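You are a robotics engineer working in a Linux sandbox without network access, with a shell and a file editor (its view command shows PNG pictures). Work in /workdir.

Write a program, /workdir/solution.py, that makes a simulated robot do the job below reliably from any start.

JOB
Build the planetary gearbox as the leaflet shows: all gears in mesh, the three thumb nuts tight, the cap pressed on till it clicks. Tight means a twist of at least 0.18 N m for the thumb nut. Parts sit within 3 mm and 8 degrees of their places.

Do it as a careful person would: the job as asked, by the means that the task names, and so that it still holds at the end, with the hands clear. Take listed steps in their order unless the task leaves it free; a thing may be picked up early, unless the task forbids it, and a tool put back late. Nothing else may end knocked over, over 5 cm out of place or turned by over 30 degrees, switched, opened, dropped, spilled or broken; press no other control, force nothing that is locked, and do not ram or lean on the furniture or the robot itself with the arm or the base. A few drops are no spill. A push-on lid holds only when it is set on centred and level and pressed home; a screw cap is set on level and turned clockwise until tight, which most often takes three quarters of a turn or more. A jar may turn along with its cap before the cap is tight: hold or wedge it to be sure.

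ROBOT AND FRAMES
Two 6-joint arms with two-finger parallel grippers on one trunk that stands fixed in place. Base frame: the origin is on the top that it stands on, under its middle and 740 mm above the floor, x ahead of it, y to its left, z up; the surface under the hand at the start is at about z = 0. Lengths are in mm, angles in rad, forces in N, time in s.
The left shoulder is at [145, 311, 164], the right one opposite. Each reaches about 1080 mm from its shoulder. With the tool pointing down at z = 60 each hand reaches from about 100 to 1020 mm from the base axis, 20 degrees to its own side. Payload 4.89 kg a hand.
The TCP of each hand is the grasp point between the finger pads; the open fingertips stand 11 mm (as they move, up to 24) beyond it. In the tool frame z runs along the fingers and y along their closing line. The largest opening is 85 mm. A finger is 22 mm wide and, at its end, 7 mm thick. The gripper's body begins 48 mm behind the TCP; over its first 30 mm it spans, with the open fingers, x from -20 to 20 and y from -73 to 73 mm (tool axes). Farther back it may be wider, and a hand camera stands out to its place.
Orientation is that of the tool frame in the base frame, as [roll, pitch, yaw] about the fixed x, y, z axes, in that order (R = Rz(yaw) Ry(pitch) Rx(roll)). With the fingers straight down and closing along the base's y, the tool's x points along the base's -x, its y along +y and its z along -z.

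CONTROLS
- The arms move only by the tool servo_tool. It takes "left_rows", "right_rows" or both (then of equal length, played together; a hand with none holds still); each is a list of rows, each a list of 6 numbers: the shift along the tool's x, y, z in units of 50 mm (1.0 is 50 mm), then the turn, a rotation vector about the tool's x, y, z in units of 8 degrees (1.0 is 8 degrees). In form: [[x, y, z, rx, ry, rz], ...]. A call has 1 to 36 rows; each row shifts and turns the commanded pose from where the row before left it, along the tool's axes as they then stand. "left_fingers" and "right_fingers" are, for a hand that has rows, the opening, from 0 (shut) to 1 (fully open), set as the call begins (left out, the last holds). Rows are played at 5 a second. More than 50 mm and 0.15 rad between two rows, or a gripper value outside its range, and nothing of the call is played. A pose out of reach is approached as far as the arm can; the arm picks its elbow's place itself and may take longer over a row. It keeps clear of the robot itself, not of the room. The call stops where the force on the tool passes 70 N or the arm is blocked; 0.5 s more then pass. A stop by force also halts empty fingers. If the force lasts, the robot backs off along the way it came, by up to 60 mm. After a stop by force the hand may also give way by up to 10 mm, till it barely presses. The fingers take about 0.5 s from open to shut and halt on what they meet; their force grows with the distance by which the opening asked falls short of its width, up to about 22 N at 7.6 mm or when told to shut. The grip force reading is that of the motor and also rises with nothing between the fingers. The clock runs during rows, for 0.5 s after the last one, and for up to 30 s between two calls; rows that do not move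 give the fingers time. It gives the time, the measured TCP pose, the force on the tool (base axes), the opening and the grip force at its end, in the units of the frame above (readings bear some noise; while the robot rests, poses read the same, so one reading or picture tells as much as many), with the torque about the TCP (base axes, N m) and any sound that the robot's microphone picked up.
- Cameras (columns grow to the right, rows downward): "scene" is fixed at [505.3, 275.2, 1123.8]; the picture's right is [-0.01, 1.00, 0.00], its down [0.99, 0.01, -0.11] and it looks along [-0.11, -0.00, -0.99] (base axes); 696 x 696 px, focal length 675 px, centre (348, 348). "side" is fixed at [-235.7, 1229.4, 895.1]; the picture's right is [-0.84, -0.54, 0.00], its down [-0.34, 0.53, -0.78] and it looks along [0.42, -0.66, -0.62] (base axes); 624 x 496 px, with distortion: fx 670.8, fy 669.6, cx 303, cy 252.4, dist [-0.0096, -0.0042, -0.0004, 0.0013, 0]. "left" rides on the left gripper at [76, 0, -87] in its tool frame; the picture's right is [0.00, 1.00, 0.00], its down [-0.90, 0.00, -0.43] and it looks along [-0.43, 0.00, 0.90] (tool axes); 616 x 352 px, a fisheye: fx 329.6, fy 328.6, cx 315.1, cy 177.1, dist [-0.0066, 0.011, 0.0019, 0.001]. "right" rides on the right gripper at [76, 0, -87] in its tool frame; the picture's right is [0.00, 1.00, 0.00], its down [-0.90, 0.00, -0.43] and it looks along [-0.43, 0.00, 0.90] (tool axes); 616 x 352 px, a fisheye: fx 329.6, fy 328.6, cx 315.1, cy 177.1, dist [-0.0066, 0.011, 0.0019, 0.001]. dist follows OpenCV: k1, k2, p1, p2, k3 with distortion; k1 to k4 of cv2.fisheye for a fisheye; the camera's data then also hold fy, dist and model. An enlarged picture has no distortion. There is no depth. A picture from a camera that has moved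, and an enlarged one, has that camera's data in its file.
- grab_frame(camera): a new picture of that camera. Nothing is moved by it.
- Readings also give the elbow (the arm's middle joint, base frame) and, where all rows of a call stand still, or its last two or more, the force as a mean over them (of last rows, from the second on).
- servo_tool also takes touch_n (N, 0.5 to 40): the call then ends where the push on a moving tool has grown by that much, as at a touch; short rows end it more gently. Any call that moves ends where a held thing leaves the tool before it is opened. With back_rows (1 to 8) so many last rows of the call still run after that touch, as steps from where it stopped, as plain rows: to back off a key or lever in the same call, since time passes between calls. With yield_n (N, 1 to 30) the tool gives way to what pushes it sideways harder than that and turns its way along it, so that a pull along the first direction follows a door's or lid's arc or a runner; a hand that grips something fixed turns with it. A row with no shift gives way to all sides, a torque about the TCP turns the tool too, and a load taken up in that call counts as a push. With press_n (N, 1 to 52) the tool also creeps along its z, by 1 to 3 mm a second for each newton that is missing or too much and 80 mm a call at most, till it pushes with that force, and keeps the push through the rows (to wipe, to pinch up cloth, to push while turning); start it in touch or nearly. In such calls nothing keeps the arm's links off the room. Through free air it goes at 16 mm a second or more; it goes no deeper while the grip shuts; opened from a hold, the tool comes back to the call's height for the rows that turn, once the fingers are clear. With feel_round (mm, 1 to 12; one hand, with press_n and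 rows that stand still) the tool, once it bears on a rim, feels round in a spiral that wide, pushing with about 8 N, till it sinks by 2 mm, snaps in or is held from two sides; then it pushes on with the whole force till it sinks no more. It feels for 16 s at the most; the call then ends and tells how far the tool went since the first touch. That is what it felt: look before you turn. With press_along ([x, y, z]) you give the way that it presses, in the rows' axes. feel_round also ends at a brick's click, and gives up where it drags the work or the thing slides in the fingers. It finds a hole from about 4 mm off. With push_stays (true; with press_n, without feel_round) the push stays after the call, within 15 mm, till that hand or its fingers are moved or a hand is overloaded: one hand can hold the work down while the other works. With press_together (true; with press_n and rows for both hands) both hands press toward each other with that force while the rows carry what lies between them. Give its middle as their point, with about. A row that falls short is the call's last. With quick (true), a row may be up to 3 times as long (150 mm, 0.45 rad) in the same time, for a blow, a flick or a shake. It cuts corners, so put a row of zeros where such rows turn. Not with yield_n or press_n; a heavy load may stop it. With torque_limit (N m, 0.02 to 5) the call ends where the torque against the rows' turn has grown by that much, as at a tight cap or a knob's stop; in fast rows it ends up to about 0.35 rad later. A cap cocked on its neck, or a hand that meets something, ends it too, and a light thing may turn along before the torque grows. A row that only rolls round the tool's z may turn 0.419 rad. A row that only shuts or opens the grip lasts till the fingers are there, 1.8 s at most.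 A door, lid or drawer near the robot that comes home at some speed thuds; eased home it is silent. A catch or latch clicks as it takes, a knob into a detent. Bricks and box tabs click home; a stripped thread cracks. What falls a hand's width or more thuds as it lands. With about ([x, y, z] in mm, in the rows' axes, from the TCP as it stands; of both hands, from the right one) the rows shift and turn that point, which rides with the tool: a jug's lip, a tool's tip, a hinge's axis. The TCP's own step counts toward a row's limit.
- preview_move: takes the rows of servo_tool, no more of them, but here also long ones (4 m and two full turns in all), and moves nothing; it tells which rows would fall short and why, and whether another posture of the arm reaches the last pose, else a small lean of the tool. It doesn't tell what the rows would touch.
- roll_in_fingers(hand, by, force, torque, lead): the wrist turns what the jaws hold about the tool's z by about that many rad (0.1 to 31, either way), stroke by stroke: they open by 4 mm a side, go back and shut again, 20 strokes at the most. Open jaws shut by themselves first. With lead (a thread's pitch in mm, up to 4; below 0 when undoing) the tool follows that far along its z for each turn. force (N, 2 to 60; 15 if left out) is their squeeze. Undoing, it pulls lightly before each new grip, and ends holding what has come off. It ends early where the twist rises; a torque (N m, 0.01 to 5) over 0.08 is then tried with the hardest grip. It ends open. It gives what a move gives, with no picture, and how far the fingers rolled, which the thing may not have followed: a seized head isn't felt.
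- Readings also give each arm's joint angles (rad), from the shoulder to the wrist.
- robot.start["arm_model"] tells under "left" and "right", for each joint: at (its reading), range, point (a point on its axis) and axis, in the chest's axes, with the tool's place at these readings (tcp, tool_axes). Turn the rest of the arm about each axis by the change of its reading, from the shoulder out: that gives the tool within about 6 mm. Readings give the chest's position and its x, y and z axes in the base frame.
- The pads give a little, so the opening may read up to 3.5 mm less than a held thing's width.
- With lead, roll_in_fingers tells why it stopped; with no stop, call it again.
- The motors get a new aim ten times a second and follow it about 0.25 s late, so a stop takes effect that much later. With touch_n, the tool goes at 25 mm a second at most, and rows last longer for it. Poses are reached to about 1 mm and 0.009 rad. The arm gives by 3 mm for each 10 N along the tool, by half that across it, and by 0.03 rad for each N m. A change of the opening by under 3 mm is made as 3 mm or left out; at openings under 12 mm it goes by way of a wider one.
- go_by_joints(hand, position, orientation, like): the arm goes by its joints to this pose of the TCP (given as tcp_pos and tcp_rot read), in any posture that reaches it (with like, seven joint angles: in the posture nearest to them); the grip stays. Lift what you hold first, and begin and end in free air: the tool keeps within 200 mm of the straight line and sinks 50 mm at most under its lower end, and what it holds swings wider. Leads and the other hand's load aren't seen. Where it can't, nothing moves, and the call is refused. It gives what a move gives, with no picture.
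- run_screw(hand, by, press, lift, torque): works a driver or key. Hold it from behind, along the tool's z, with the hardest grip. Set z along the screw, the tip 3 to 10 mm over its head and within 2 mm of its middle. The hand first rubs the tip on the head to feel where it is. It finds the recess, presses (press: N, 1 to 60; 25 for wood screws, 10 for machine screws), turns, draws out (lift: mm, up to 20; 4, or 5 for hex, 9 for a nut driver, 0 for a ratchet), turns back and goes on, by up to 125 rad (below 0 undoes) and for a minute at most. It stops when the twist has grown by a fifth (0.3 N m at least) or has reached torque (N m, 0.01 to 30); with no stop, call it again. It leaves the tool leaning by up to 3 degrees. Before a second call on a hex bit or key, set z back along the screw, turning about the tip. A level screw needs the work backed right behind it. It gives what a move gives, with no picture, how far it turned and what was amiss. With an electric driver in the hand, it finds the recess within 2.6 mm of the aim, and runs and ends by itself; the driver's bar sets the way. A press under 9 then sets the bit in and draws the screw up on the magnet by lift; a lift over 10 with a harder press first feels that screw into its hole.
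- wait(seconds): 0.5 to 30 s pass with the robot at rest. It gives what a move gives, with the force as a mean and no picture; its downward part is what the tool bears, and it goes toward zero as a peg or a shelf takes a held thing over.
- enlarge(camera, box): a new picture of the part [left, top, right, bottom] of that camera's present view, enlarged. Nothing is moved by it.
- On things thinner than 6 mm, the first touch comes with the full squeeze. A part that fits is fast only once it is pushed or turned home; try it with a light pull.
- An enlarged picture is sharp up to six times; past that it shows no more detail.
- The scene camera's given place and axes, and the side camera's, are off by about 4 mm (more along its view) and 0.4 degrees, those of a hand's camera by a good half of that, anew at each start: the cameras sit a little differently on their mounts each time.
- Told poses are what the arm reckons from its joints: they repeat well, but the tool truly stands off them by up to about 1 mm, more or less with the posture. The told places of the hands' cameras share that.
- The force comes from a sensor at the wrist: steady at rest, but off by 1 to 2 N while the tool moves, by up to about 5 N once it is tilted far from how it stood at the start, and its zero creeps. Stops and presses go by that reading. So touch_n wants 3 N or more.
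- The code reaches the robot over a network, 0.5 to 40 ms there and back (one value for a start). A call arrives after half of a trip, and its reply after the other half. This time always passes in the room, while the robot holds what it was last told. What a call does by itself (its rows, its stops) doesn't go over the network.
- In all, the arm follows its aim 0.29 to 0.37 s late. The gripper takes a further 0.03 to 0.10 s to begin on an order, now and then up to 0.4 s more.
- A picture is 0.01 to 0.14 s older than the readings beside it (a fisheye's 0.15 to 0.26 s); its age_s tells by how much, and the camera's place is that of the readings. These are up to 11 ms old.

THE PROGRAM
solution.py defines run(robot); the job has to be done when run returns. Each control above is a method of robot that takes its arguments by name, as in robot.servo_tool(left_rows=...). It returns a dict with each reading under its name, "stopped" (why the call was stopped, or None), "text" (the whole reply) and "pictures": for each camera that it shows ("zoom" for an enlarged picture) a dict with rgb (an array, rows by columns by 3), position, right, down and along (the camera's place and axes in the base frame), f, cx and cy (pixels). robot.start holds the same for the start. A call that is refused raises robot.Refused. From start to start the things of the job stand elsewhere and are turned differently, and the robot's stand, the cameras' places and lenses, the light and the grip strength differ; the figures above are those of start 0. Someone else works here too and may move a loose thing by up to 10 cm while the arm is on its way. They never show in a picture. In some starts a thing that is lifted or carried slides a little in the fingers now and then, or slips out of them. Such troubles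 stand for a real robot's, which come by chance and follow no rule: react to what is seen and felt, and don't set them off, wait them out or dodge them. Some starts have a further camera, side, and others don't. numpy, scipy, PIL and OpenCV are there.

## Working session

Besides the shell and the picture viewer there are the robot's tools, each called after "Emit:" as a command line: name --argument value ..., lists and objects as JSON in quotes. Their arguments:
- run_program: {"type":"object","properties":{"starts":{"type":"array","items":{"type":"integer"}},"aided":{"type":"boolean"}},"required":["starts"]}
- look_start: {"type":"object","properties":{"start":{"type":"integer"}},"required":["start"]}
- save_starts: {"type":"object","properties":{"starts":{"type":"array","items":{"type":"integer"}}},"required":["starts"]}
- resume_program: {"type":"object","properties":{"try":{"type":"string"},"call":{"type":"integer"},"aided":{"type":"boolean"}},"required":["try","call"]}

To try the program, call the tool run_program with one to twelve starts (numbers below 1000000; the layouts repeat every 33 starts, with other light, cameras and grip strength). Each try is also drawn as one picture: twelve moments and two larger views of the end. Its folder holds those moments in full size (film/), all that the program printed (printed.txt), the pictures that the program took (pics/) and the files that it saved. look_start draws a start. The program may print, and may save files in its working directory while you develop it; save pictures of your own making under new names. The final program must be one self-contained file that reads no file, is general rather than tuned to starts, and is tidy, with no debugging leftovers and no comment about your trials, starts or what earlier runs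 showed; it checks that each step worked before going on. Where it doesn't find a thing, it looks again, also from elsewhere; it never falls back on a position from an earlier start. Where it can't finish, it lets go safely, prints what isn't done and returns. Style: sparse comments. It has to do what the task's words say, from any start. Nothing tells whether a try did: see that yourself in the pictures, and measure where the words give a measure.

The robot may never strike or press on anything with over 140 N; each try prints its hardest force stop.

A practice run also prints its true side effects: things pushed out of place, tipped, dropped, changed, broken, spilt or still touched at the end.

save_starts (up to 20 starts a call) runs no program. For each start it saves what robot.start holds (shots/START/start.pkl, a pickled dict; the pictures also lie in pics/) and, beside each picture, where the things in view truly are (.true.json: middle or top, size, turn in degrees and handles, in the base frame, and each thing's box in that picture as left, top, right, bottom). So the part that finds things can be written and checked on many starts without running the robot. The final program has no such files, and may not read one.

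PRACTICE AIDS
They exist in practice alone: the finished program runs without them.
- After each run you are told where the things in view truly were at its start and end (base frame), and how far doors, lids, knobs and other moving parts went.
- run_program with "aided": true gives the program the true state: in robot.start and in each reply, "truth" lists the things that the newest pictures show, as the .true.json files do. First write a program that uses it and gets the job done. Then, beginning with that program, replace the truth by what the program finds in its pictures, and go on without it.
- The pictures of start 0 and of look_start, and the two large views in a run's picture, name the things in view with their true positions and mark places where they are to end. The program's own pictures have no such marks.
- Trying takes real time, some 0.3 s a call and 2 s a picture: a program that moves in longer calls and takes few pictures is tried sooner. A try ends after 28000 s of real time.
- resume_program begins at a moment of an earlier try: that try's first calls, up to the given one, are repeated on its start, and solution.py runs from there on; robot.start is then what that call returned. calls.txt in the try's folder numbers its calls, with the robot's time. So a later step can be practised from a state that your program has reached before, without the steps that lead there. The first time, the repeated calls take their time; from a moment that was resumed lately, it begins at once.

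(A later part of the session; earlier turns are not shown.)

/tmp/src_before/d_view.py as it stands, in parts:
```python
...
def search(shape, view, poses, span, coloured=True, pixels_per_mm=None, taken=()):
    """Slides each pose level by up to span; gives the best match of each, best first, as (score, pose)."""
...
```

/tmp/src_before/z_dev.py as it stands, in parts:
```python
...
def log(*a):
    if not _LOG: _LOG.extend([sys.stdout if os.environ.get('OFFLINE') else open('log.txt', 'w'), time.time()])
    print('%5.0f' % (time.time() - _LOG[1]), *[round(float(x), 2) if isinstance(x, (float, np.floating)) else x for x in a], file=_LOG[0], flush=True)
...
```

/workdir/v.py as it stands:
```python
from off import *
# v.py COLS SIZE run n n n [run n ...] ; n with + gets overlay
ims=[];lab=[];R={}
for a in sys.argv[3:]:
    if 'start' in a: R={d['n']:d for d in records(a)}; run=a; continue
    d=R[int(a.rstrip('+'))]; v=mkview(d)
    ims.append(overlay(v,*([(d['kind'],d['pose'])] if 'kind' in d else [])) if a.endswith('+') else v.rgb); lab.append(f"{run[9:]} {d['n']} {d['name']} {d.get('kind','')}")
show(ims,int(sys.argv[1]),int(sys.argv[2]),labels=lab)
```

Emit:
run_program --starts '[1,3,5,7,9,13,15,17,19,21]'

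```text
start 1: the program ran to its end; ended at 1083 s after 699 calls; force stops 0; side effects: none; picture: runs/028_start1/film.png
truly, at the start (base frame, mm): gearbox base middle [325.0, 91.0, 54.0], turned -89.0 degrees; ring gear middle [255.0, 263.0, 12.0], turned -93.0 degrees; ring gear middle [258.0, 452.0, 12.0], turned -27.0 degrees; output carrier middle [119.0, 181.0, 24.0], turned -164.0 degrees; middle carrier middle [173.0, -52.0, 20.0], turned -150.0 degrees; planet gear middle [369.0, -137.0, 9.0], turned 149.0 degrees; planet gear middle [444.0, 83.0, 9.0], turned 175.0 degrees; planet gear middle [470.0, -140.0, 9.0], turned -58.0 degrees; planet gear middle [440.0, -260.0, 9.0], turned 110.0 degrees; planet gear middle [280.0, -264.0, 9.0], turned -44.0 degrees; planet gear middle [306.0, -99.0, 9.0], turned -163.0 degrees; sun gear middle [159.0, -150.0, 28.0], turned -136.0 degrees; gearbox lid middle [429.0, 353.0, 8.0], turned -7.0 degrees; ball bearing middle [560.0, 377.0, 4.0], turned -59.0 degrees; ball bearing middle [519.0, 172.0, 4.0], turned -17.0 degrees; gearbox crank middle [592.0, -141.0, 16.0], turned -73.0 degrees
truly, at the end (base frame, mm): gearbox base middle [325.0, 91.0, 54.0], turned -89.0 degrees; ring gear middle [255.0, 263.0, 12.0], turned -93.0 degrees; ring gear middle [258.0, 452.0, 12.0], turned -27.0 degrees; output carrier middle [119.0, 181.0, 24.0], turned -164.0 degrees; middle carrier middle [173.0, -52.0, 20.0], turned -150.0 degrees; planet gear middle [369.0, -137.0, 9.0], turned 149.0 degrees; planet gear middle [444.0, 83.0, 9.0], turned 175.0 degrees; planet gear middle [470.0, -140.0, 9.0], turned -58.0 degrees; planet gear middle [440.0, -260.0, 9.0], turned 110.0 degrees; planet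 gear middle [280.0, -264.0, 9.0], turned -44.0 degrees; planet gear middle [306.0, -99.0, 9.0], turned -163.0 degrees; sun gear middle [564.0, -271.0, 11.0], turned -173.0 degrees; gearbox lid middle [429.0, 353.0, 8.0], turned -7.0 degrees; ball bearing middle [560.0, 377.0, 4.0], turned -59.0 degrees; ball bearing middle [360.0, 185.0, 4.0], turned -160.0 degrees; gearbox crank middle [557.0, -303.0, 15.0], turned 179.0 degrees

start 3: the program ran to its end; ended at 1119 s after 556 calls; force stops 0; side effects: none; picture: runs/028_start3/film.png
truly, at the start (base frame, mm): gearbox base middle [410.0, -6.0, 54.0], turned 21.0 degrees; ring gear middle [145.0, 111.0, 12.0], turned 33.0 degrees; ring gear middle [365.0, 326.0, 12.0], turned 153.0 degrees; output carrier middle [467.0, -175.0, 24.0], turned 60.0 degrees; middle carrier middle [357.0, -288.0, 20.0], turned 101.0 degrees; planet gear middle [254.0, -112.0, 9.0], turned -74.0 degrees; planet gear middle [108.0, -132.0, 9.0], turned -84.0 degrees; planet gear middle [38.0, -213.0, 9.0], turned 125.0 degrees; planet gear middle [430.0, -275.0, 9.0], turned -103.0 degrees; planet gear middle [165.0, -246.0, 9.0], turned 31.0 degrees; planet gear middle [245.0, -24.0, 9.0], turned -32.0 degrees; sun gear middle [260.0, -170.0, 28.0], turned 106.0 degrees; gearbox lid middle [629.0, 354.0, 8.0], turned -109.0 degrees; ball bearing middle [433.0, 183.0, 4.0], turned 71.0 degrees; ball bearing middle [318.0, 190.0, 4.0], turned -84.0 degrees; gearbox crank middle [229.0, -339.0, 16.0], turned -152.0 degrees
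truly, at the end (base frame, mm): gearbox base middle [410.0, -6.0, 54.0], turned 21.0 degrees; ring gear middle [145.0, 111.0, 12.0], turned 33.0 degrees; ring gear middle [365.0, 326.0, 12.0], turned 153.0 degrees; output carrier middle [467.0, -175.0, 24.0], turned 60.0 degrees; middle carrier middle [620.0, -436.0, 20.0], turned 16.0 degrees; planet gear middle [112.0, -123.0, 9.0], turned 1.0 degrees; planet gear middle [276.0, 75.0, 9.0], turned -121.0 degrees; planet gear middle [38.0, -213.0, 9.0], turned 125.0 degrees; planet gear middle [275.0, -149.0, 9.0], turned -121.0 degrees; planet gear middle [165.0, -246.0, 9.0], turned 31.0 degrees; planet gear middle [230.0, -25.0, 9.0], turned -92.0 degrees; sun gear middle [500.0, -349.0, 28.0], turned -151.0 degrees; gearbox lid middle [629.0, 354.0, 8.0], turned -109.0 degrees; ball bearing middle [433.0, 183.0, 4.0], turned 71.0 degrees; ball bearing middle [300.0, 150.0, 4.0], turned -93.0 degrees; gearbox crank middle [464.0, -320.0, 8.0], turned -117.0 degrees

start 5: the program ran to its end; ended at 1087 s after 495 calls; force stops 0; side effects: none; picture: runs/028_start5/film.png
truly, at the start (base frame, mm): gearbox base middle [270.0, 50.0, 54.0], turned -90.0 degrees; ring gear middle [199.0, 220.0, 12.0], turned 26.0 degrees; ring gear middle [258.0, 408.0, 12.0], turned -32.0 degrees; output carrier middle [118.0, 67.0, 24.0], turned -94.0 degrees; middle carrier middle [324.0, -237.0, 20.0], turned -89.0 degrees; planet gear middle [327.0, -312.0, 9.0], turned -12.0 degrees; planet gear middle [89.0, -18.0, 9.0], turned 149.0 degrees; planet gear middle [265.0, -330.0, 9.0], turned 40.0 degrees; planet gear middle [385.0, 114.0, 9.0], turned -67.0 degrees; planet gear middle [161.0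, -77.0, 9.0], turned -77.0 degrees; planet gear middle [193.0, -198.0, 9.0], turned 130.0 degrees; sun gear middle [285.0, -427.0, 28.0], turned 77.0 degrees; gearbox lid middle [375.0, 263.0, 8.0], turned 0.0 degrees; ball bearing middle [513.0, 469.0, 4.0], turned 6.0 degrees; ball bearing middle [489.0, 407.0, 4.0], turned 28.0 degrees; gearbox crank middle [275.0, -69.0, 16.0], turned -163.0 degrees
truly, at the end (base frame, mm): gearbox base middle [270.0, 50.0, 54.0], turned -90.0 degrees; ring gear middle [199.0, 220.0, 12.0], turned 26.0 degrees; ring gear middle [258.0, 408.0, 12.0], turned -32.0 degrees; output carrier middle [118.0, 67.0, 24.0], turned -94.0 degrees; middle carrier middle [324.0, -237.0, 20.0], turned -89.0 degrees; planet gear middle [475.0, -400.0, 9.0], turned -30.0 degrees; planet gear middle [89.0, -18.0, 9.0], turned 149.0 degrees; planet gear middle [265.0, -330.0, 9.0], turned 40.0 degrees; planet gear middle [578.0, 350.0, 9.0], turned 148.0 degrees; planet gear middle [161.0, -77.0, 9.0], turned -77.0 degrees; planet gear middle [193.0, -198.0, 9.0], turned 130.0 degrees; sun gear middle [426.0, -371.0, 11.0], turned 85.0 degrees; gearbox lid middle [375.0, 263.0, 8.0], turned 0.0 degrees; ball bearing middle [425.0, 374.0, 4.0], turned 6.0 degrees; ball bearing middle [489.0, 407.0, 4.0], turned 28.0 degrees; gearbox crank middle [589.0, -408.0, 16.0], turned -30.0 degrees

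start 7: the program ran to its end; ended at 994 s after 521 calls; force stops 0; side effects: none; picture: runs/028_start7/film.png
truly, at the start (base frame, mm): gearbox base middle [374.0, 18.0, 54.0], turned -77.0 degrees; ring gear middle [170.0, 184.0, 12.0], turned -10.0 degrees; ring gear middle [303.0, 355.0, 12.0], turned 166.0 degrees; output carrier middle [588.0, -298.0, 24.0], turned -23.0 degrees; middle carrier middle [312.0, -420.0, 20.0], turned -83.0 degrees; planet gear middle [401.0, -260.0, 9.0], turned -165.0 degrees; planet gear middle [179.0, 52.0, 9.0], turned 114.0 degrees; planet gear middle [104.0, -68.0, 9.0], turned -4.0 degrees; planet gear middle [224.0, -156.0, 9.0], turned 165.0 degrees; planet gear middle [453.0, -396.0, 9.0], turned -58.0 degrees; planet gear middle [232.0, -95.0, 9.0], turned 117.0 degrees; sun gear middle [192.0, -286.0, 28.0], turned 117.0 degrees; gearbox lid middle [574.0, 344.0, 8.0], turned 149.0 degrees; ball bearing middle [436.0, 201.0, 4.0], turned -55.0 degrees; ball bearing middle [296.0, 176.0, 4.0], turned 113.0 degrees; gearbox crank middle [40.0, -129.0, 16.0], turned -121.0 degrees
truly, at the end (base frame, mm): gearbox base middle [374.0, 18.0, 54.0], turned -77.0 degrees; ring gear middle [170.0, 184.0, 12.0], turned -10.0 degrees; ring gear middle [303.0, 355.0, 12.0], turned 166.0 degrees; output carrier middle [588.0, -298.0, 24.0], turned -23.0 degrees; middle carrier middle [543.0, -425.0, 20.0], turned -90.0 degrees; planet gear middle [401.0, -260.0, 9.0], turned -165.0 degrees; planet gear middle [150.0, 50.0, 9.0], turned 60.0 degrees; planet gear middle [253.0, -349.0, 9.0], turned -137.0 degrees; planet gear middle [251.0, -100.0, 9.0], turned 30.0 degrees; planet gear middle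 [453.0, -396.0, 9.0], turned -58.0 degrees; planet gear middle [77.0, -98.0, 9.0], turned -172.0 degrees; sun gear middle [200.0, -24.0, 28.0], turned 120.0 degrees; gearbox lid middle [574.0, 344.0, 8.0], turned 149.0 degrees; ball bearing middle [436.0, 201.0, 4.0], turned -55.0 degrees; ball bearing middle [325.0, 175.0, 4.0], turned -178.0 degrees; gearbox crank middle [142.0, -264.0, 16.0], turned -120.0 degrees

start 9: the program ran to its end; ended at 1156 s after 628 calls; force stops 0; side effects: none; picture: runs/028_start9/film.png
truly, at the start (base frame, mm): gearbox base middle [311.0, 199.0, 54.0], turned -93.0 degrees; ring gear middle [216.0, 376.0, 12.0], turned 9.0 degrees; ring gear middle [189.0, 559.0, 12.0], turned 132.0 degrees; output carrier middle [481.0, 7.0, 24.0], turned 114.0 degrees; middle carrier middle [474.0, 107.0, 20.0], turned 10.0 degrees; planet gear middle [273.0, 53.0, 9.0], turned 105.0 degrees; planet gear middle [155.0, 202.0, 9.0], turned 164.0 degrees; planet gear middle [285.0, -119.0, 9.0], turned -98.0 degrees; planet gear middle [358.0, -29.0, 9.0], turned -110.0 degrees; planet gear middle [131.0, 116.0, 9.0], turned 81.0 degrees; planet gear middle [406.0, -112.0, 9.0], turned 152.0 degrees; sun gear middle [512.0, -96.0, 28.0], turned -116.0 degrees; gearbox lid middle [393.0, 420.0, 8.0], turned -66.0 degrees; ball bearing middle [386.0, 567.0, 4.0], turned 51.0 degrees; ball bearing middle [633.0, 474.0, 4.0], turned -121.0 degrees; gearbox crank middle [165.0, -82.0, 16.0], turned -150.0 degrees
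truly, at the end (base frame, mm):

start 13: the program ran to its end; ended at 1211 s after 693 calls; force stops 0; side effects: none; picture: runs/028_start13/film.png
truly, at the start (base frame, mm): gearbox base middle [323.0, 46.0, 54.0], turned -91.0 degrees; ring gear middle [161.0, 275.0, 12.0], turned 1.0 degrees; ring gear middle [282.0, 420.0, 12.0], turned -1.0 degrees; output carrier middle [482.0, 60.0, 24.0], turned 144.0 degrees; middle carrier middle [359.0, -290.0, 20.0], turned -147.0 degrees; planet gear middle [104.0, 107.0, 9.0], turned -10.0 degrees; planet gear middle [116.0, -48.0, 9.0], turned 173.0 degrees; planet gear middle [510.0, -163.0, 9.0], turned 31.0 degrees; planet gear middle [183.0, 79.0, 9.0], turned 162.0 degrees; planet gear middle [123.0, -217.0, 9.0], turned 74.0 degrees; planet gear middle [185.0, 4.0, 9.0], turned 0.0 degrees; sun gear middle [452.0, -99.0, 28.0], turned -26.0 degrees; gearbox lid middle [464.0, 283.0, 8.0], turned -52.0 degrees; ball bearing middle [519.0, 411.0, 4.0], turned -3.0 degrees; ball bearing middle [473.0, 460.0, 4.0], turned 41.0 degrees; gearbox crank middle [514.0, -279.0, 16.0], turned 104.0 degrees
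truly, at the end (base frame, mm):

start 15: the program ran to its end; ended at 1230 s after 719 calls; force stops 0; side effects: lp rook was pushed out of place; picture: runs/028_start15/film.png
truly, at the start (base frame, mm): gearbox base middle [278.0, 145.0, 54.0], turned -88.0 degrees; ring gear middle [223.0, 304.0, 12.0], turned -89.0 degrees; ring gear middle [263.0, 471.0, 12.0], turned -158.0 degrees; output carrier middle [215.0, -257.0, 24.0], turned -95.0 degrees; middle carrier middle [418.0, -285.0, 20.0], turned 72.0 degrees; planet gear middle [425.0, 204.0, 9.0], turned 69.0 degrees; planet gear middle [397.0, 28.0, 9.0], turned 125.0 degrees; planet gear middle [108.0, 152.0, 9.0], turned -89.0 degrees; planet gear middle [127.0, -42.0, 9.0], turned -107.0 degrees; planet gear middle [60.0, 91.0, 9.0], turned -158.0 degrees; planet gear middle [497.0, -82.0, 9.0], turned 40.0 degrees; sun gear middle [119.0, -186.0, 28.0], turned 2.0 degrees; gearbox lid middle [396.0, 306.0, 8.0], turned 87.0 degrees; ball bearing middle [442.0, 427.0, 4.0], turned -116.0 degrees; ball bearing middle [488.0, 512.0, 4.0], turned 99.0 degrees; gearbox crank middle [248.0, 6.0, 16.0], turned 94.0 degrees
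truly, at the end (base frame, mm): gearbox base middle [278.0, 145.0, 54.0], turned -88.0 degrees; ring gear middle [223.0, 304.0, 12.0], turned -89.0 degrees; ring gear middle [263.0, 471.0, 12.0], turned -158.0 degrees; output carrier middle [215.0, -257.0, 24.0], turned -95.0 degrees; middle carrier middle [418.0, -285.0, 20.0], turned 72.0 degrees; planet gear middle [425.0, 204.0, 9.0], turned 69.0 degrees; planet gear middle [397.0, 28.0, 9.0], turned 125.0 degrees; planet gear middle [-33.0, -170.0, 9.0], turned 76.0 degrees; planet gear middle [123.0, -43.0, 9.0], turned -112.0 degrees; planet gear middle [151.0, -176.0, 9.0], turned -61.0 degrees; planet gear middle [497.0, -82.0, 9.0], turned 40.0 degrees; sun gear middle [288.0, -126.0, 11.0], turned 111.0 degrees; gearbox lid middle [396.0, 306.0, 8.0], turned 87.0 degrees; ball bearing middle [225.0, -151.0, 4.0], turned -57.0 degrees; ball bearing middle [103.0, 23.0, 4.0], turned 81.0 degrees; gearbox crank middle [225.0, -67.0, 16.0], turned -90.0 degrees

start 17: the program ran to its end; ended at 1177 s after 642 calls; force stops 0; side effects: none; picture: runs/028_start17/film.png
truly, at the start (base frame, mm): gearbox base middle [205.0, 98.0, 54.0], turned -92.0 degrees; ring gear middle [197.0, 256.0, 12.0], turned -92.0 degrees; ring gear middle [272.0, 458.0, 12.0], turned 72.0 degrees; output carrier middle [358.0, 127.0, 24.0], turned 24.0 degrees; middle carrier middle [477.0, -242.0, 20.0], turned 9.0 degrees; planet gear middle [82.0, -123.0, 9.0], turned -108.0 degrees; planet gear middle [292.0, -118.0, 9.0], turned 95.0 degrees; planet gear middle [331.0, 46.0, 9.0], turned -126.0 degrees; planet gear middle [505.0, -34.0, 9.0], turned 104.0 degrees; planet gear middle [499.0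, -111.0, 9.0], turned 83.0 degrees; planet gear middle [416.0, -155.0, 9.0], turned -79.0 degrees; sun gear middle [387.0, -310.0, 28.0], turned 118.0 degrees; gearbox lid middle [461.0, 279.0, 8.0], turned -20.0 degrees; ball bearing middle [471.0, 428.0, 4.0], turned -170.0 degrees; ball bearing middle [400.0, 528.0, 4.0], turned 143.0 degrees; gearbox crank middle [195.0, -231.0, 16.0], turned 26.0 degrees
truly, at the end (base frame, mm): gearbox base middle [204.0, 98.0, 54.0], turned -92.0 degrees; ring gear middle [197.0, 256.0, 12.0], turned -92.0 degrees; ring gear middle [272.0, 458.0, 12.0], turned 72.0 degrees; output carrier middle [358.0, 127.0, 24.0], turned 24.0 degrees; middle carrier middle [475.0, -243.0, 20.0], turned 180.0 degrees; planet gear middle [325.0, -125.0, 9.0], turned -61.0 degrees; planet gear middle [237.0, -127.0, 9.0], turned 75.0 degrees; planet gear middle [150.0, -75.0, 9.0], turned -90.0 degrees; planet gear middle [208.0, -154.0, 9.0], turned 69.0 degrees; planet gear middle [499.0, -111.0, 9.0], turned 83.0 degrees; planet gear middle [416.0, -155.0, 9.0], turned -79.0 degrees; sun gear middle [401.0, 399.0, 28.0], turned -90.0 degrees; gearbox lid middle [461.0, 279.0, 8.0], turned -20.0 degrees; ball bearing middle [471.0, 428.0, 4.0], turned -170.0 degrees; ball bearing middle [285.0, 202.0, 4.0], turned 58.0 degrees; gearbox crank middle [589.0, -332.0, 16.0], turned -30.0 degrees

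start 19: the program ran to its end; ended at 1168 s after 567 calls; force stops 0; side effects: none; picture: runs/028_start19/film.png
truly, at the start (base frame, mm): gearbox base middle [356.0, -67.0, 54.0], turned 27.0 degrees; ring gear middle [144.0, -40.0, 12.0], turned -61.0 degrees; ring gear middle [113.0, 181.0, 12.0], turned 166.0 degrees; output carrier middle [568.0, -398.0, 24.0], turned -90.0 degrees; middle carrier middle [429.0, -365.0, 20.0], turned 7.0 degrees; planet gear middle [503.0, -159.0, 9.0], turned 46.0 degrees; planet gear middle [253.0, -442.0, 9.0], turned -146.0 degrees; planet gear middle [168.0, -264.0, 9.0], turned -147.0 degrees; planet gear middle [254.0, -264.0, 9.0], turned -130.0 degrees; planet gear middle [420.0, -545.0, 9.0], turned -63.0 degrees; planet gear middle [450.0, -285.0, 9.0], turned 35.0 degrees; sun gear middle [483.0, -218.0, 28.0], turned 97.0 degrees; gearbox lid middle [326.0, 198.0, 8.0], turned 133.0 degrees; ball bearing middle [353.0, 323.0, 4.0], turned -11.0 degrees; ball bearing middle [455.0, 150.0, 4.0], turned 105.0 degrees; gearbox crank middle [333.0, -454.0, 16.0], turned -179.0 degrees
truly, at the end (base frame, mm): gearbox base middle [356.0, -67.0, 54.0], turned 27.0 degrees; ring gear middle [144.0, -40.0, 12.0], turned -61.0 degrees; ring gear middle [113.0, 181.0, 12.0], turned 166.0 degrees; output carrier middle [568.0, -398.0, 24.0], turned -90.0 degrees; middle carrier middle [407.0, -350.0, 20.0], turned 90.0 degrees; planet gear middle [154.0, 74.0, 14.0], turned 47.0 degrees; planet gear middle [253.0, -442.0, 9.0], turned -146.0 degrees; planet gear middle [168.0, -264.0, 9.0], turned -147.0 degrees; planet gear middle [254.0, -264.0, 9.0], turned -130.0 degrees; planet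 gear middle [375.0, -450.0, 9.0], turned -180.0 degrees; planet gear middle [198.0, -322.0, 9.0], turned 82.0 degrees; sun gear middle [200.0, -175.0, 28.0], turned 30.0 degrees; gearbox lid middle [326.0, 198.0, 8.0], turned 133.0 degrees; ball bearing middle [225.0, 101.0, 4.0], turned 4.0 degrees; ball bearing middle [455.0, 150.0, 4.0], turned 105.0 degrees; gearbox crank middle [550.0, -541.0, 16.0], turned -90.0 degrees

start 21: the program ran to its end; ended at 1332 s after 814 calls; force stops 0; side effects: none; picture: runs/028_start21/film.png
truly, at the start (base frame, mm): gearbox base middle [323.0, 220.0, 54.0], turned 169.0 degrees; ring gear middle [292.0, 385.0, 12.0], turned -90.0 degrees; ring gear middle [234.0, 548.0, 12.0], turned -92.0 degrees; output carrier middle [479.0, 44.0, 24.0], turned -13.0 degrees; middle carrier middle [133.0, 189.0, 20.0], turned 126.0 degrees; planet gear middle [237.0, -237.0, 9.0], turned -85.0 degrees; planet gear middle [574.0, -34.0, 9.0], turned -29.0 degrees; planet gear middle [327.0, -147.0, 9.0], turned 106.0 degrees; planet gear middle [505.0, 125.0, 9.0], turned -84.0 degrees; planet gear middle [166.0, 52.0, 9.0], turned 135.0 degrees; planet gear middle [120.0, -182.0, 9.0], turned -141.0 degrees; sun gear middle [89.0, 71.0, 28.0], turned -86.0 degrees; gearbox lid middle [461.0, 409.0, 8.0], turned -34.0 degrees; ball bearing middle [470.0, 549.0, 4.0], turned -38.0 degrees; ball bearing middle [557.0, 574.0, 4.0], turned 148.0 degrees; gearbox crank middle [423.0, -170.0, 16.0], turned 99.0 degrees
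truly, at the end (base frame, mm):
```

```bash
cd /workdir; python3 - <<'EOF'
import glob,re
for f in sorted(glob.glob('runs/028*/log.txt')):
    print('##',f.split('/')[1]); out=''
    for l in open(f):
        l=l.strip(); t,_,l=l.partition(' ')
        if l.startswith('SABOTAGE'): print(out); out='  '+t+' '+l[9:].split(' tilt')[0]+':'
        elif l.startswith('bring out'):
            m=re.search(r'(\S+) tilt (\S+) (\S+)',l); out+=f' B({float(m[2]):.0f},{float(m[3]):.0f})'
        elif l.startswith('TROUBLE'): out+=' T['+l[8:].replace('the ','')[:38]+']'
        elif l.startswith('RESULT'): out+=' '+l[7:]
    print(out)
EOF
```

```text
## 028_start1

  299 cap: B(178,135) T[fingers met something at cap] B(177,135) T[fingers met something at cap] B(177,135) T[fingers met something at cap] B(177,135) T[fingers met something at cap] B(176,135) T[fingers met something at cap] B(176,135) T[fingers met something at cap] B(176,135) T[fingers met something at cap] B(176,135) T[cap has been moved] ok cap 0.34
  499 nut: ok nut 0.24
  594 sun: B(108,48) T[sun is not where it was seen] B(108,48) T[sun is not where it was seen] FAILED sun one sun was not found
  1652 crank: T[crank cannot be taken where it lies] B(89,90) T[crank cannot be taken where it lies] T[crank cannot be taken where it lies] T[crank cannot be taken where it lies] T[crank cannot be taken where it lies] T[crank cannot be taken where it lies] T[crank cannot be taken where it lies] T[crank cannot be taken where it lies] T[crank cannot be taken where it lies] T[crank cannot be taken where it lies] T[crank cannot be taken where it lies] T[crank cannot be taken where it lies] FAILED crank the crank cannot be taken where it lies
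  1864 bearing: T[fingers met something at bearing] T[fingers met something at bearing] T[fingers met something at bearing] T[fingers met something at bearing] T[fingers met something at bearing] T[fingers met something at bearing] T[fingers met something at bearing] T[fingers met something at bearing] T[fingers met something at bearing] T[fingers met something at bearing] T[fingers met something at bearing] T[fingers met something at bearing] FAILED bearing the fingers met something at the bearing
## 028_start13

  278 bearing: ok bearing 0.5
  372 nut: ok nut 0.26
  469 crank: B(91,90) ok crank 0.12
  604 sun: FAILED sun one sun was not found
  1327 nut: ok nut 0.41
  1414 middle carrier: T[fingers met something at middle carrie] T[fingers met something at middle carrie] T[fingers met something at middle carrie] T[fingers met something at middle carrie] T[fingers met something at middle carrie] T[fingers met something at middle carrie] T[fingers met something at middle carrie] T[fingers met something at middle carrie] T[fingers met something at middle carrie] T[fingers met something at middle carrie] T[fingers met something at middle carrie] T[fingers met something at middle carrie] FAILED middle carrier the fingers met something at the middle carrier
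  1777 planet: ok planet 0.31
  1877 cap: B(178,135) T[cap has been moved] ok cap 0.82
## 028_start15

  291 nut: ok nut 0.25 T[left arm did not get there: stopped in] T[cap has been moved]
  464 sun: T[right arm did not get there: stopped i] FAILED sun one sun was not found
  1592 bearing: ok bearing 0.28
  1675 planet: ok planet 0.17
  1783 nut: ok nut 0.16 T[right arm did not get there: stopped i]
  1908 crank: B(88,75) T[crank could not be lifted: stopped in ] B(92,90) T[fingers met something at crank] B(92,90) T[fingers met something at crank] B(92,90) ok crank 0.26
## 028_start17

  305 crank: B(92,90) T[fingers met something at crank] B(92,90) ok crank 0.15
  469 planet: ok planet 0.41
  573 middle carrier: B(70,32) ok middle carrier 0.11 T[planet is not where it was seen]
  760 planet: ok planet 0.13
  868 cap: B(179,135) B(89,45) ok cap 0.55
  1062 nut: ok nut 0.22
  1161 sun: B(106,60) ok sun 0.11
  1321 nut: ok nut 0.15
  1402 bearing: T[fingers met something at bearing] T[fingers met something at bearing] T[fingers met something at bearing] T[fingers met something at bearing] T[fingers met something at bearing] T[fingers met something at bearing] T[fingers met something at bearing] T[fingers met something at bearing] T[fingers met something at bearing] T[fingers met something at bearing] T[fingers met something at bearing] T[fingers met something at bearing] FAILED bearing the fingers met something at the bearing
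## 028_start19

  284 nut: ok nut 0.45
  373 crank: B(155,105) ok crank 0.16
  818 planet: ok planet 0.18
  918 bearing: ok bearing 0.5
  1016 cap: B(90,45) ok cap 0.61
  1175 planet: ok planet 0.18
  1253 nut: ok nut 0.17
  1324 middle carrier: B(70,32) ok middle carrier 0.16
  1457 sun: B(106,90) ok sun 0.29
## 028_start21

  305 planet: ok planet 0.37 T[cap is not where it was seen]
  427 cap: B(179,135) T[right arm did not get there: stopped i] B(90,45) ok cap 0.57
  640 planet: ok planet 0.26
  749 bearing: ok bearing 0.85
  833 sun: B(106,60) ok sun 0.29
  1002 middle carrier: T[middle carrier is not where it was see] T[middle carrier is not where it was see] B(53,48) T[middle carrier has been moved] B(66,48) T[middle carrier is not where it was see] T[middle carrier is not where it was see] B(53,48) T[middle carrier is not where it was see] B(52,48) T[middle carrier is not where it was see] B(52,48) T[middle carrier is not where it was see] B(80,48) T[middle carrier is not where it was see] T[middle carrier is not where it was see] B(54,48) T[middle carrier is not where it was see] B(53,48) T[middle carrier is not where it was see] FAILED middle carrier the middle carrier is not where it was seen
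  1570 crank: FAILED crank one crank was not found
## 028_start3

  295 planet: ok planet 0.8
  374 nut: ok nut 0.29
  479 nut: ok nut 0.38
  565 sun: B(109,60) ok sun 0.46
  873 cap: ok cap 0.53
  971 planet: ok planet 0.42 T[right arm did not get there: stopped i]
  1285 bearing: ok bearing 0.57
  1379 middle carrier: T[fingers met something at middle carrie] T[fingers met something at middle carrie] T[fingers met something at middle carrie] T[fingers met something at middle carrie] T[fingers met something at middle carrie] T[fingers met something at middle carrie] T[fingers met something at middle carrie] T[fingers met something at middle carrie] T[fingers met something at middle carrie] T[fingers met something at middle carrie] T[fingers met something at middle carrie] T[fingers met something at middle carrie] FAILED middle carrier the fingers met something at the middle carrier
## 028_start5

  313 sun: B(107,48) T[sun is not where it was seen] B(108,48) T[sun is not where it was seen] B(108,48) T[sun is not where it was seen] B(108,48) T[sun is not where it was seen] B(108,48) T[sun is not where it was seen] B(107,48) T[sun is not where it was seen] B(108,48) T[sun is not where it was seen] B(107,48) T[sun is not where it was seen] B(108,48) T[sun is not where it was seen] B(108,48) T[sun is not where it was seen] B(107,48) T[sun is not where it was seen] B(107,48) T[sun is not where it was seen] FAILED sun the sun is not where it was seen
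  1472 planet: ok planet 0.21
  1560 bearing: ok bearing 0.38
  1650 nut: ok nut 0.34
  1785 crank: B(91,90) ok crank 0.2
## 028_start7

  298 cap: B(178,135) T[cap has been moved] ok cap 0.52
  404 nut: ok nut 0.15
  500 sun: B(108,60) ok sun 0.2
  801 crank: ok crank 0.34
  898 bearing: ok bearing 0.98 T[planet is not where it was seen]
  1018 planet: ok planet 0.39
  1113 nut: ok nut 0.19
  1213 middle carrier: B(70,48) ok middle carrier 0.17
  1362 planet: ok planet 0.1
## 028_start9

  290 nut: ok nut 0.22
  376 planet: ok planet 0.11
  472 cap: B(179,135) ok cap 0.44
  636 bearing: ok bearing 0.75
  722 planet: ok planet 0.32
  838 crank: B(106,60) T[crank is not where it was seen] B(88,48) ok crank 0.26
  1298 sun: FAILED sun one sun was not found
  1879 nut: ok nut 0.13
```

```bash
cd /workdir
for r in 1:1864 17:1402 13:1414 3:1379; do s=${r%:*}; t=${r#*:}; echo "## $s"; awk -v t=$t '$1>=t' runs/028_start$s/log.txt | grep -v "play" | head -16 | sed 's/  */ /g' | cut -c1-175; done
```

```text
## 1
 1864 SABOTAGE bearing tilt 69.44
 1870 travel left [424.5 224.4 330. ] yaw 30.0 extra 0.0 8
 1876 examine 385 left [358.43 183.39 4. ] [('bearing', 0.9), ('crank', 0.0)] [360.31 184.55 0.01] 0.0
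 1876 fetch bearing left [360.31 184.55 0.01] cost 0.07 unavoidable 0.09 tilt 0.0
 1876 travel left [360.31 184.55 98.3 ] yaw 30.0 extra 0.0 9
 1882 locate 387 bearing 0.91 0.9 moved [ 0.06 0.31 -0.02] free z -0.49 tilt 0.67 [360.37 184.86 -0.01] -0.02
 1887 locate 388 bearing 0.92 0.91 moved [-0.05 0.07 0.24] free z -0.35 tilt 0.97 [360.32 184.93 0.23] -0.02
 1888 TROUBLE the fingers met something at the bearing
 1891 fetch bearing left [360.32 184.93 0.23] cost 0.07 unavoidable 0.09 tilt 0.0
 1891 travel left [360.32 184.93 98.3 ] yaw 29.98 extra 0.0 1
 1895 locate 390 bearing 0.91 0.91 moved [ 0.15 -0.17 -0.14] free z -0.29 tilt 0.82 [360.48 184.76 0.09] -0.03
 1901 locate 391 bearing 0.92 0.91 moved [-0.12 0.08 0.28] free z -0.08 tilt 0.9 [360.35 184.85 0.37] -0.03
 1902 TROUBLE the fingers met something at the bearing
 1905 fetch bearing left [360.35 184.85 0.37] cost 0.07 unavoidable 0.09 tilt 0.0
 1905 travel left [360.35 184.85 98.3 ] yaw 29.97 extra 0.0 1
 1910 locate 393 bearing 0.91 0.9 moved [ 0.1 0.19 -0.13] free z -0.03 tilt 0.66 [360.45 185.03 0.25] -0.04
## 17
 1402 SABOTAGE bearing tilt 72.47
 1407 travel left [324.6 225.7 330. ] yaw 30.0 extra 0.0 9
 1413 examine 185 left [284.49 201.91 4. ] [('bearing', 0.87), ('crank', 0.0)] [285.48 202.87 -0. ] 0.0
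 1417 fetch bearing left [285.48 202.87 -0. ] cost 0.05 unavoidable 0.06 tilt 0.0
 1417 travel left [285.48 202.87 98.3 ] yaw 0.0 extra 0.0 8
 1423 locate 187 bearing 0.86 0.85 moved [-0.08 -0.18 -0.21] free z -0.7 tilt 0.56 [285.39 202.7 -0.21] -0.01
 1428 locate 188 bearing 0.85 0.85 moved [ 0.04 -0.25 0.18] free z -0.81 tilt 1.13 [285.43 202.45 -0.03] 0.03
 1429 TROUBLE the fingers met something at the bearing
 1432 fetch bearing left [285.43 202.45 -0.03] cost 0.05 unavoidable 0.06 tilt 0.0
 1432 travel left [285.43 202.45 98.3 ] yaw 0.03 extra 0.0 1
 1438 locate 190 bearing 0.86 0.86 moved [-0.3 0.06 0.02] free z -0.39 tilt 0.54 [285.12 202.51 -0.02] 0.05
 1442 locate 191 bearing 0.86 0.86 moved [ 0.3 -0.11 0.01] free z -0.25 tilt 0.36 [285.43 202.4 -0.01] 0.07
 1444 TROUBLE the fingers met something at the bearing
 1446 fetch bearing left [285.43 202.4 -0.01] cost 0.05 unavoidable 0.06 tilt 0.0
 1446 travel left [285.43 202.4 98.3 ] yaw 0.07 extra 0.0 1
 1451 locate 193 bearing 0.86 0.86 moved [ 0.16 0.3 -0.02] free z -0.45 tilt 0.52 [285.59 202.7 -0.04] 0.06
## 13
 1414 SABOTAGE middle carrier tilt 72.82
 1420 travel right [ 350.4 -200.4 330. ] yaw 60.0 extra 0.0 8
 1425 examine 276 right [ 286.31 -159.43 28. ] [('sun', 0.11)] [ 278.17 -167.86 -0. ] 12.86
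 1431 examine 277 right [ 360.19 -183.37 20. ] [('middle carrier', 0.53)] [ 360.6 -182.41 -0.05] 30.02
 1432 fetch middle carrier right [ 360.6 -182.41 -0.05] cost 0.11 unavoidable 0.1 tilt 0.0
 1432 travel right [ 360.6 -182.41 98.82] yaw 60.02 extra 0.0 8
 1438 examine 279 right [ 289.26 -153.58 28. ] [('sun', 0.08)] [ 279.7 -179.11 -0. ] 47.37
 1447 locate 280 middle carrier 0.48 0.49 moved [ 0.66 0.37 -1.66] free z -2.16 tilt 1.39 [ 361.26 -182.04 -1.72] 29.89
 1454 locate 281 middle carrier 0.47 0.46 moved [ 0.02 -0.45 -0.45] free z -2.47 tilt 0.89 [ 361.28 -182.48 -2.16] 29.88
 1457 TROUBLE the fingers met something at the middle carrier
 1459 fetch middle carrier right [ 361.28 -182.48 -2.16] cost 0.12 unavoidable 0.1 tilt 0.0
 1459 travel right [ 361.28 -182.48 98.82] yaw 59.88 extra 0.0 2
 1464 examine 283 right [ 289.64 -153.83 28. ] [('sun', 0.07)] [ 279.83 -178.94 0.01] 0.06
 1471 locate 284 middle carrier 0.47 0.48 moved [0.22 0.15 0.4 ] free z -2.8 tilt 0.66 [ 361.5 -182.33 -1.76] 29.9
 1479 locate 285 middle carrier 0.47 0.48 moved [-0.38 0.18 -0.45] free z -2.19 tilt 0.99 [ 361.12 -182.15 -2.21] 29.89
 1482 TROUBLE the fingers met something at the middle carrier
## 3
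 1379 SABOTAGE middle carrier tilt 79.17
 1387 travel right [ 574.6 -424.3 330. ] yaw 30.0 extra 0.0 10
 1393 examine 179 right [ 171.35 -260.52 9. ] [('planet', 0.73)] [ 168.04 -256.1 -0.03] 1.14
 1398 examine 180 right [ 623.4 -445. 20. ] [('middle carrier', 0.53)] [ 623.7 -444.16 -0.05] 77.39
 1402 examine 181 right [ 373.94 -540.57 6. ] [('cap', 0.37)] [ 372.94 -539.56 -0.01] 0.0
 1402 fetch middle carrier right [ 623.7 -444.16 -0.05] cost 0.16 unavoidable 0.15 tilt 0.0
 1402 travel right [ 623.7 -444.16 98.82] yaw 107.39 extra 0.0 15
 1413 locate 183 middle carrier 0.53 0.53 moved [-1.51 1.44 -1.87] free z -3.2 tilt 0.69 [ 622.19 -442.72 -1.92] 77.37
 1420 locate 184 middle carrier 0.49 0.49 moved [-0.1 -0.09 -0.32] free z -3.53 tilt 0.32 [ 622.09 -442.81 -2.24] 77.33
 1423 TROUBLE the fingers met something at the middle carrier
 1425 fetch middle carrier right [ 622.09 -442.81 -2.24] cost 0.16 unavoidable 0.15 tilt 0.0
 1425 travel right [ 622.09 -442.81 98.82] yaw 107.33 extra 0.0 2
 1433 locate 186 middle carrier 0.55 0.55 moved [ 0.14 -0.21 0.08] free z -3.39 tilt 0.61 [ 622.23 -443.02 -2.16] 77.31
 1443 locate 187 middle carrier 0.49 0.49 moved [-0.07 0.26 -0.22] free z -3.67 tilt 0.22 [ 622.17 -442.76 -2.38] 77.3
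 1445 TROUBLE the fingers met something at the middle carrier
 1448 fetch middle carrier right [ 622.17 -442.76 -2.38] cost 0.16 unavoidable 0.15 tilt 0.0
```

```bash
cd /workdir && python3 v.py 4 420 028_start1 386 387+ 388+ 028_start17 187+ 028_start13 277 277+ 280+ 028_start3 183+ ; for r in 1:594:700 5:313:480 13:604:760 15:464:640 9:1298:1420; do IFS=: read s t e <<< $r; echo "## $s"; awk -v t=$t -v e=$e '$1>=t && $1<=e' runs/028_start$s/log.txt | grep -v -E "play|travel" | head -12 | sed 's/  */ /g' | cut -c1-165; done
```

```text
## 1
 594 SABOTAGE sun tilt 74.47
 610 examine 98 right [ 539.55 -317.24 28. ] [('sun', 0.34)] [ 516.68 -330.7 18.01] -72.96
 613 examine 99 right [ 352.1 -507.23 20. ] [('middle carrier', 0.11)] [ 361.27 -477.94 -0. ] 49.88
 615 examine 100 right [ 273.49 -215.28 8.5 ] [('nut', 0.35), ('bearing', 0.0)] [ 284.14 -218.9 0.01] 4.4
 622 examine 102 scene [ 527.49 -314.05 28. ] [('sun', 0.32)] [ 513.59 -334.06 18.01] -94.88
 626 examine 103 scene [ 274.7 -219.03 8.5 ] [('nut', 0.29), ('bearing', 0.0)] [ 270.99 -212.35 -0. ] 19.45
 629 examine 105 side [ 345.45 -511.76 20. ] [('middle carrier', 0.13)] [ 352.54 -487.29 0. ] 32.93
 676 rummage 107 sun 0.39 [ 516.98 -330.08 23.37] 107.75
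 699 examine 109 right [ 210.33 -500.37 9. ] [('planet', 0.09)] [ 221.21 -492.18 0. ] 1.85
## 5
 313 SABOTAGE sun tilt 77.64
 327 examine 70 right [ 425.32 -369.89 28. ] [('sun', 0.4)] [ 425.45 -397.92 18.04] -76.85
 330 examine 71 right [ 297.92 -100.28 7.5 ] [('lid', 0.16), ('holder', 0.8)] [325.73 -99.16 0.03] 0.0
 335 examine 73 scene [ 418.49 -366.68 28. ] [('sun', 0.34)] [ 423.01 -394.81 18.01] -57.31
 344 examine 76 right [298.8 -99.77 7.5 ] [('lid', 0.16), ('holder', 0.81)] [325.89 -99.18 0.02] 0.0
 346 examine 77 right [ 189.38 -484.27 6. ] [('cap', 0.25)] [ 191.78 -480.69 -0.01] 0.0
 364 rummage 78 sun 0.44 [ 425.61 -397.12 22.02] 107.67
 406 rummage 80 sun 0.47 [ 426.74 -398.39 25.48] 107.41
 407 fetch sun right [ 426.74 -398.39 25.48] cost 6329.3 unavoidable 0.09 tilt 107.41
 407 bring out sun right 0.69 tilt 107.41 48.0 [3.17 5.5 8.89]
 429 locate 82 sun 0.5 0.09 moved [ -0.64 31.43 -25.55] free z 23.65 tilt 108.14 [ 426.1 -366.96 -0.07] -10.87
 436 locate 83 sun 0.4 0.12 moved [ -0.26 29.14 -23.86] free z 23.56 tilt 109.95 [ 425.93 -366.85 -0.21] -12.54
## 13
 604 SABOTAGE sun tilt 69.78
 625 examine 100 side [ 291.3 -151.81 28. ] [('sun', 0.31)] [ 271. -180.14 18. ] -48.13
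 628 examine 101 side [ 350.83 -555.13 20. ] [('middle carrier', 0.14)] [ 364.17 -526.79 -0. ] 57.93
 638 examine 103 right [ 283.99 -159.3 28. ] [('sun', 0.32)] [ 269.69 -180.81 18.01] -47.55
 687 rummage 104 sun 0.34 [ 270.83 -180.4 23.19] 106.84
 705 examine 106 right [ 377.13 -128.57 6. ] [('cap', 0.0)] [ 373.65 -128.41 0. ] 0.0
 730 rummage 107 sun 0.33 [ 261.68 -190.22 9.92] 85.75
## 15
 464 SABOTAGE sun tilt 79.92
 482 examine 87 right [ 287.13 -125.95 28. ] [('sun', 0.32)] [ 261.13 -126.21 18.02] -134.24
 490 examine 89 scene [ 276.93 -121.78 28. ] [('sun', 0.36)] [ 258.22 -129.43 18.01] -129.12
 495 examine 91 side [493.88 163.96 6. ] [('cap', 0.38)] [495.7 163.99 0. ] 0.0
 532 rummage 93 sun 0.38 [ 261.29 -125.14 21.98] 107.0
 593 rummage 95 sun 0.44 [ 260.19 -125.78 24.06] 107.19
## 9
 1298 SABOTAGE sun tilt 74.68
 1311 examine 157 right [ 215.67 -127.38 28. ] [('sun', 0.35)] [ 190.38 -125.62 18.02] -102.74
 1318 examine 159 scene [ 213.45 -124.64 28. ] [('sun', 0.3)] [ 192.94 -129.34 18.01] -127.77
 1320 examine 160 scene [602.18 67.1 8.5 ] [('nut', 0.27), ('bearing', 0.0)] [597.39 72.82 -0. ] -1.85
 1363 rummage 163 sun 0.3 [ 190.3 -125.07 21.61] 105.16
 1381 examine 165 right [-109.59 187.81 6. ] [('cap', 0.14)] [-107.33 181.02 0. ] 0.0
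 1411 rummage 166 sun 0.32 [ 188.47 -124.35 22.66] 106.0
```

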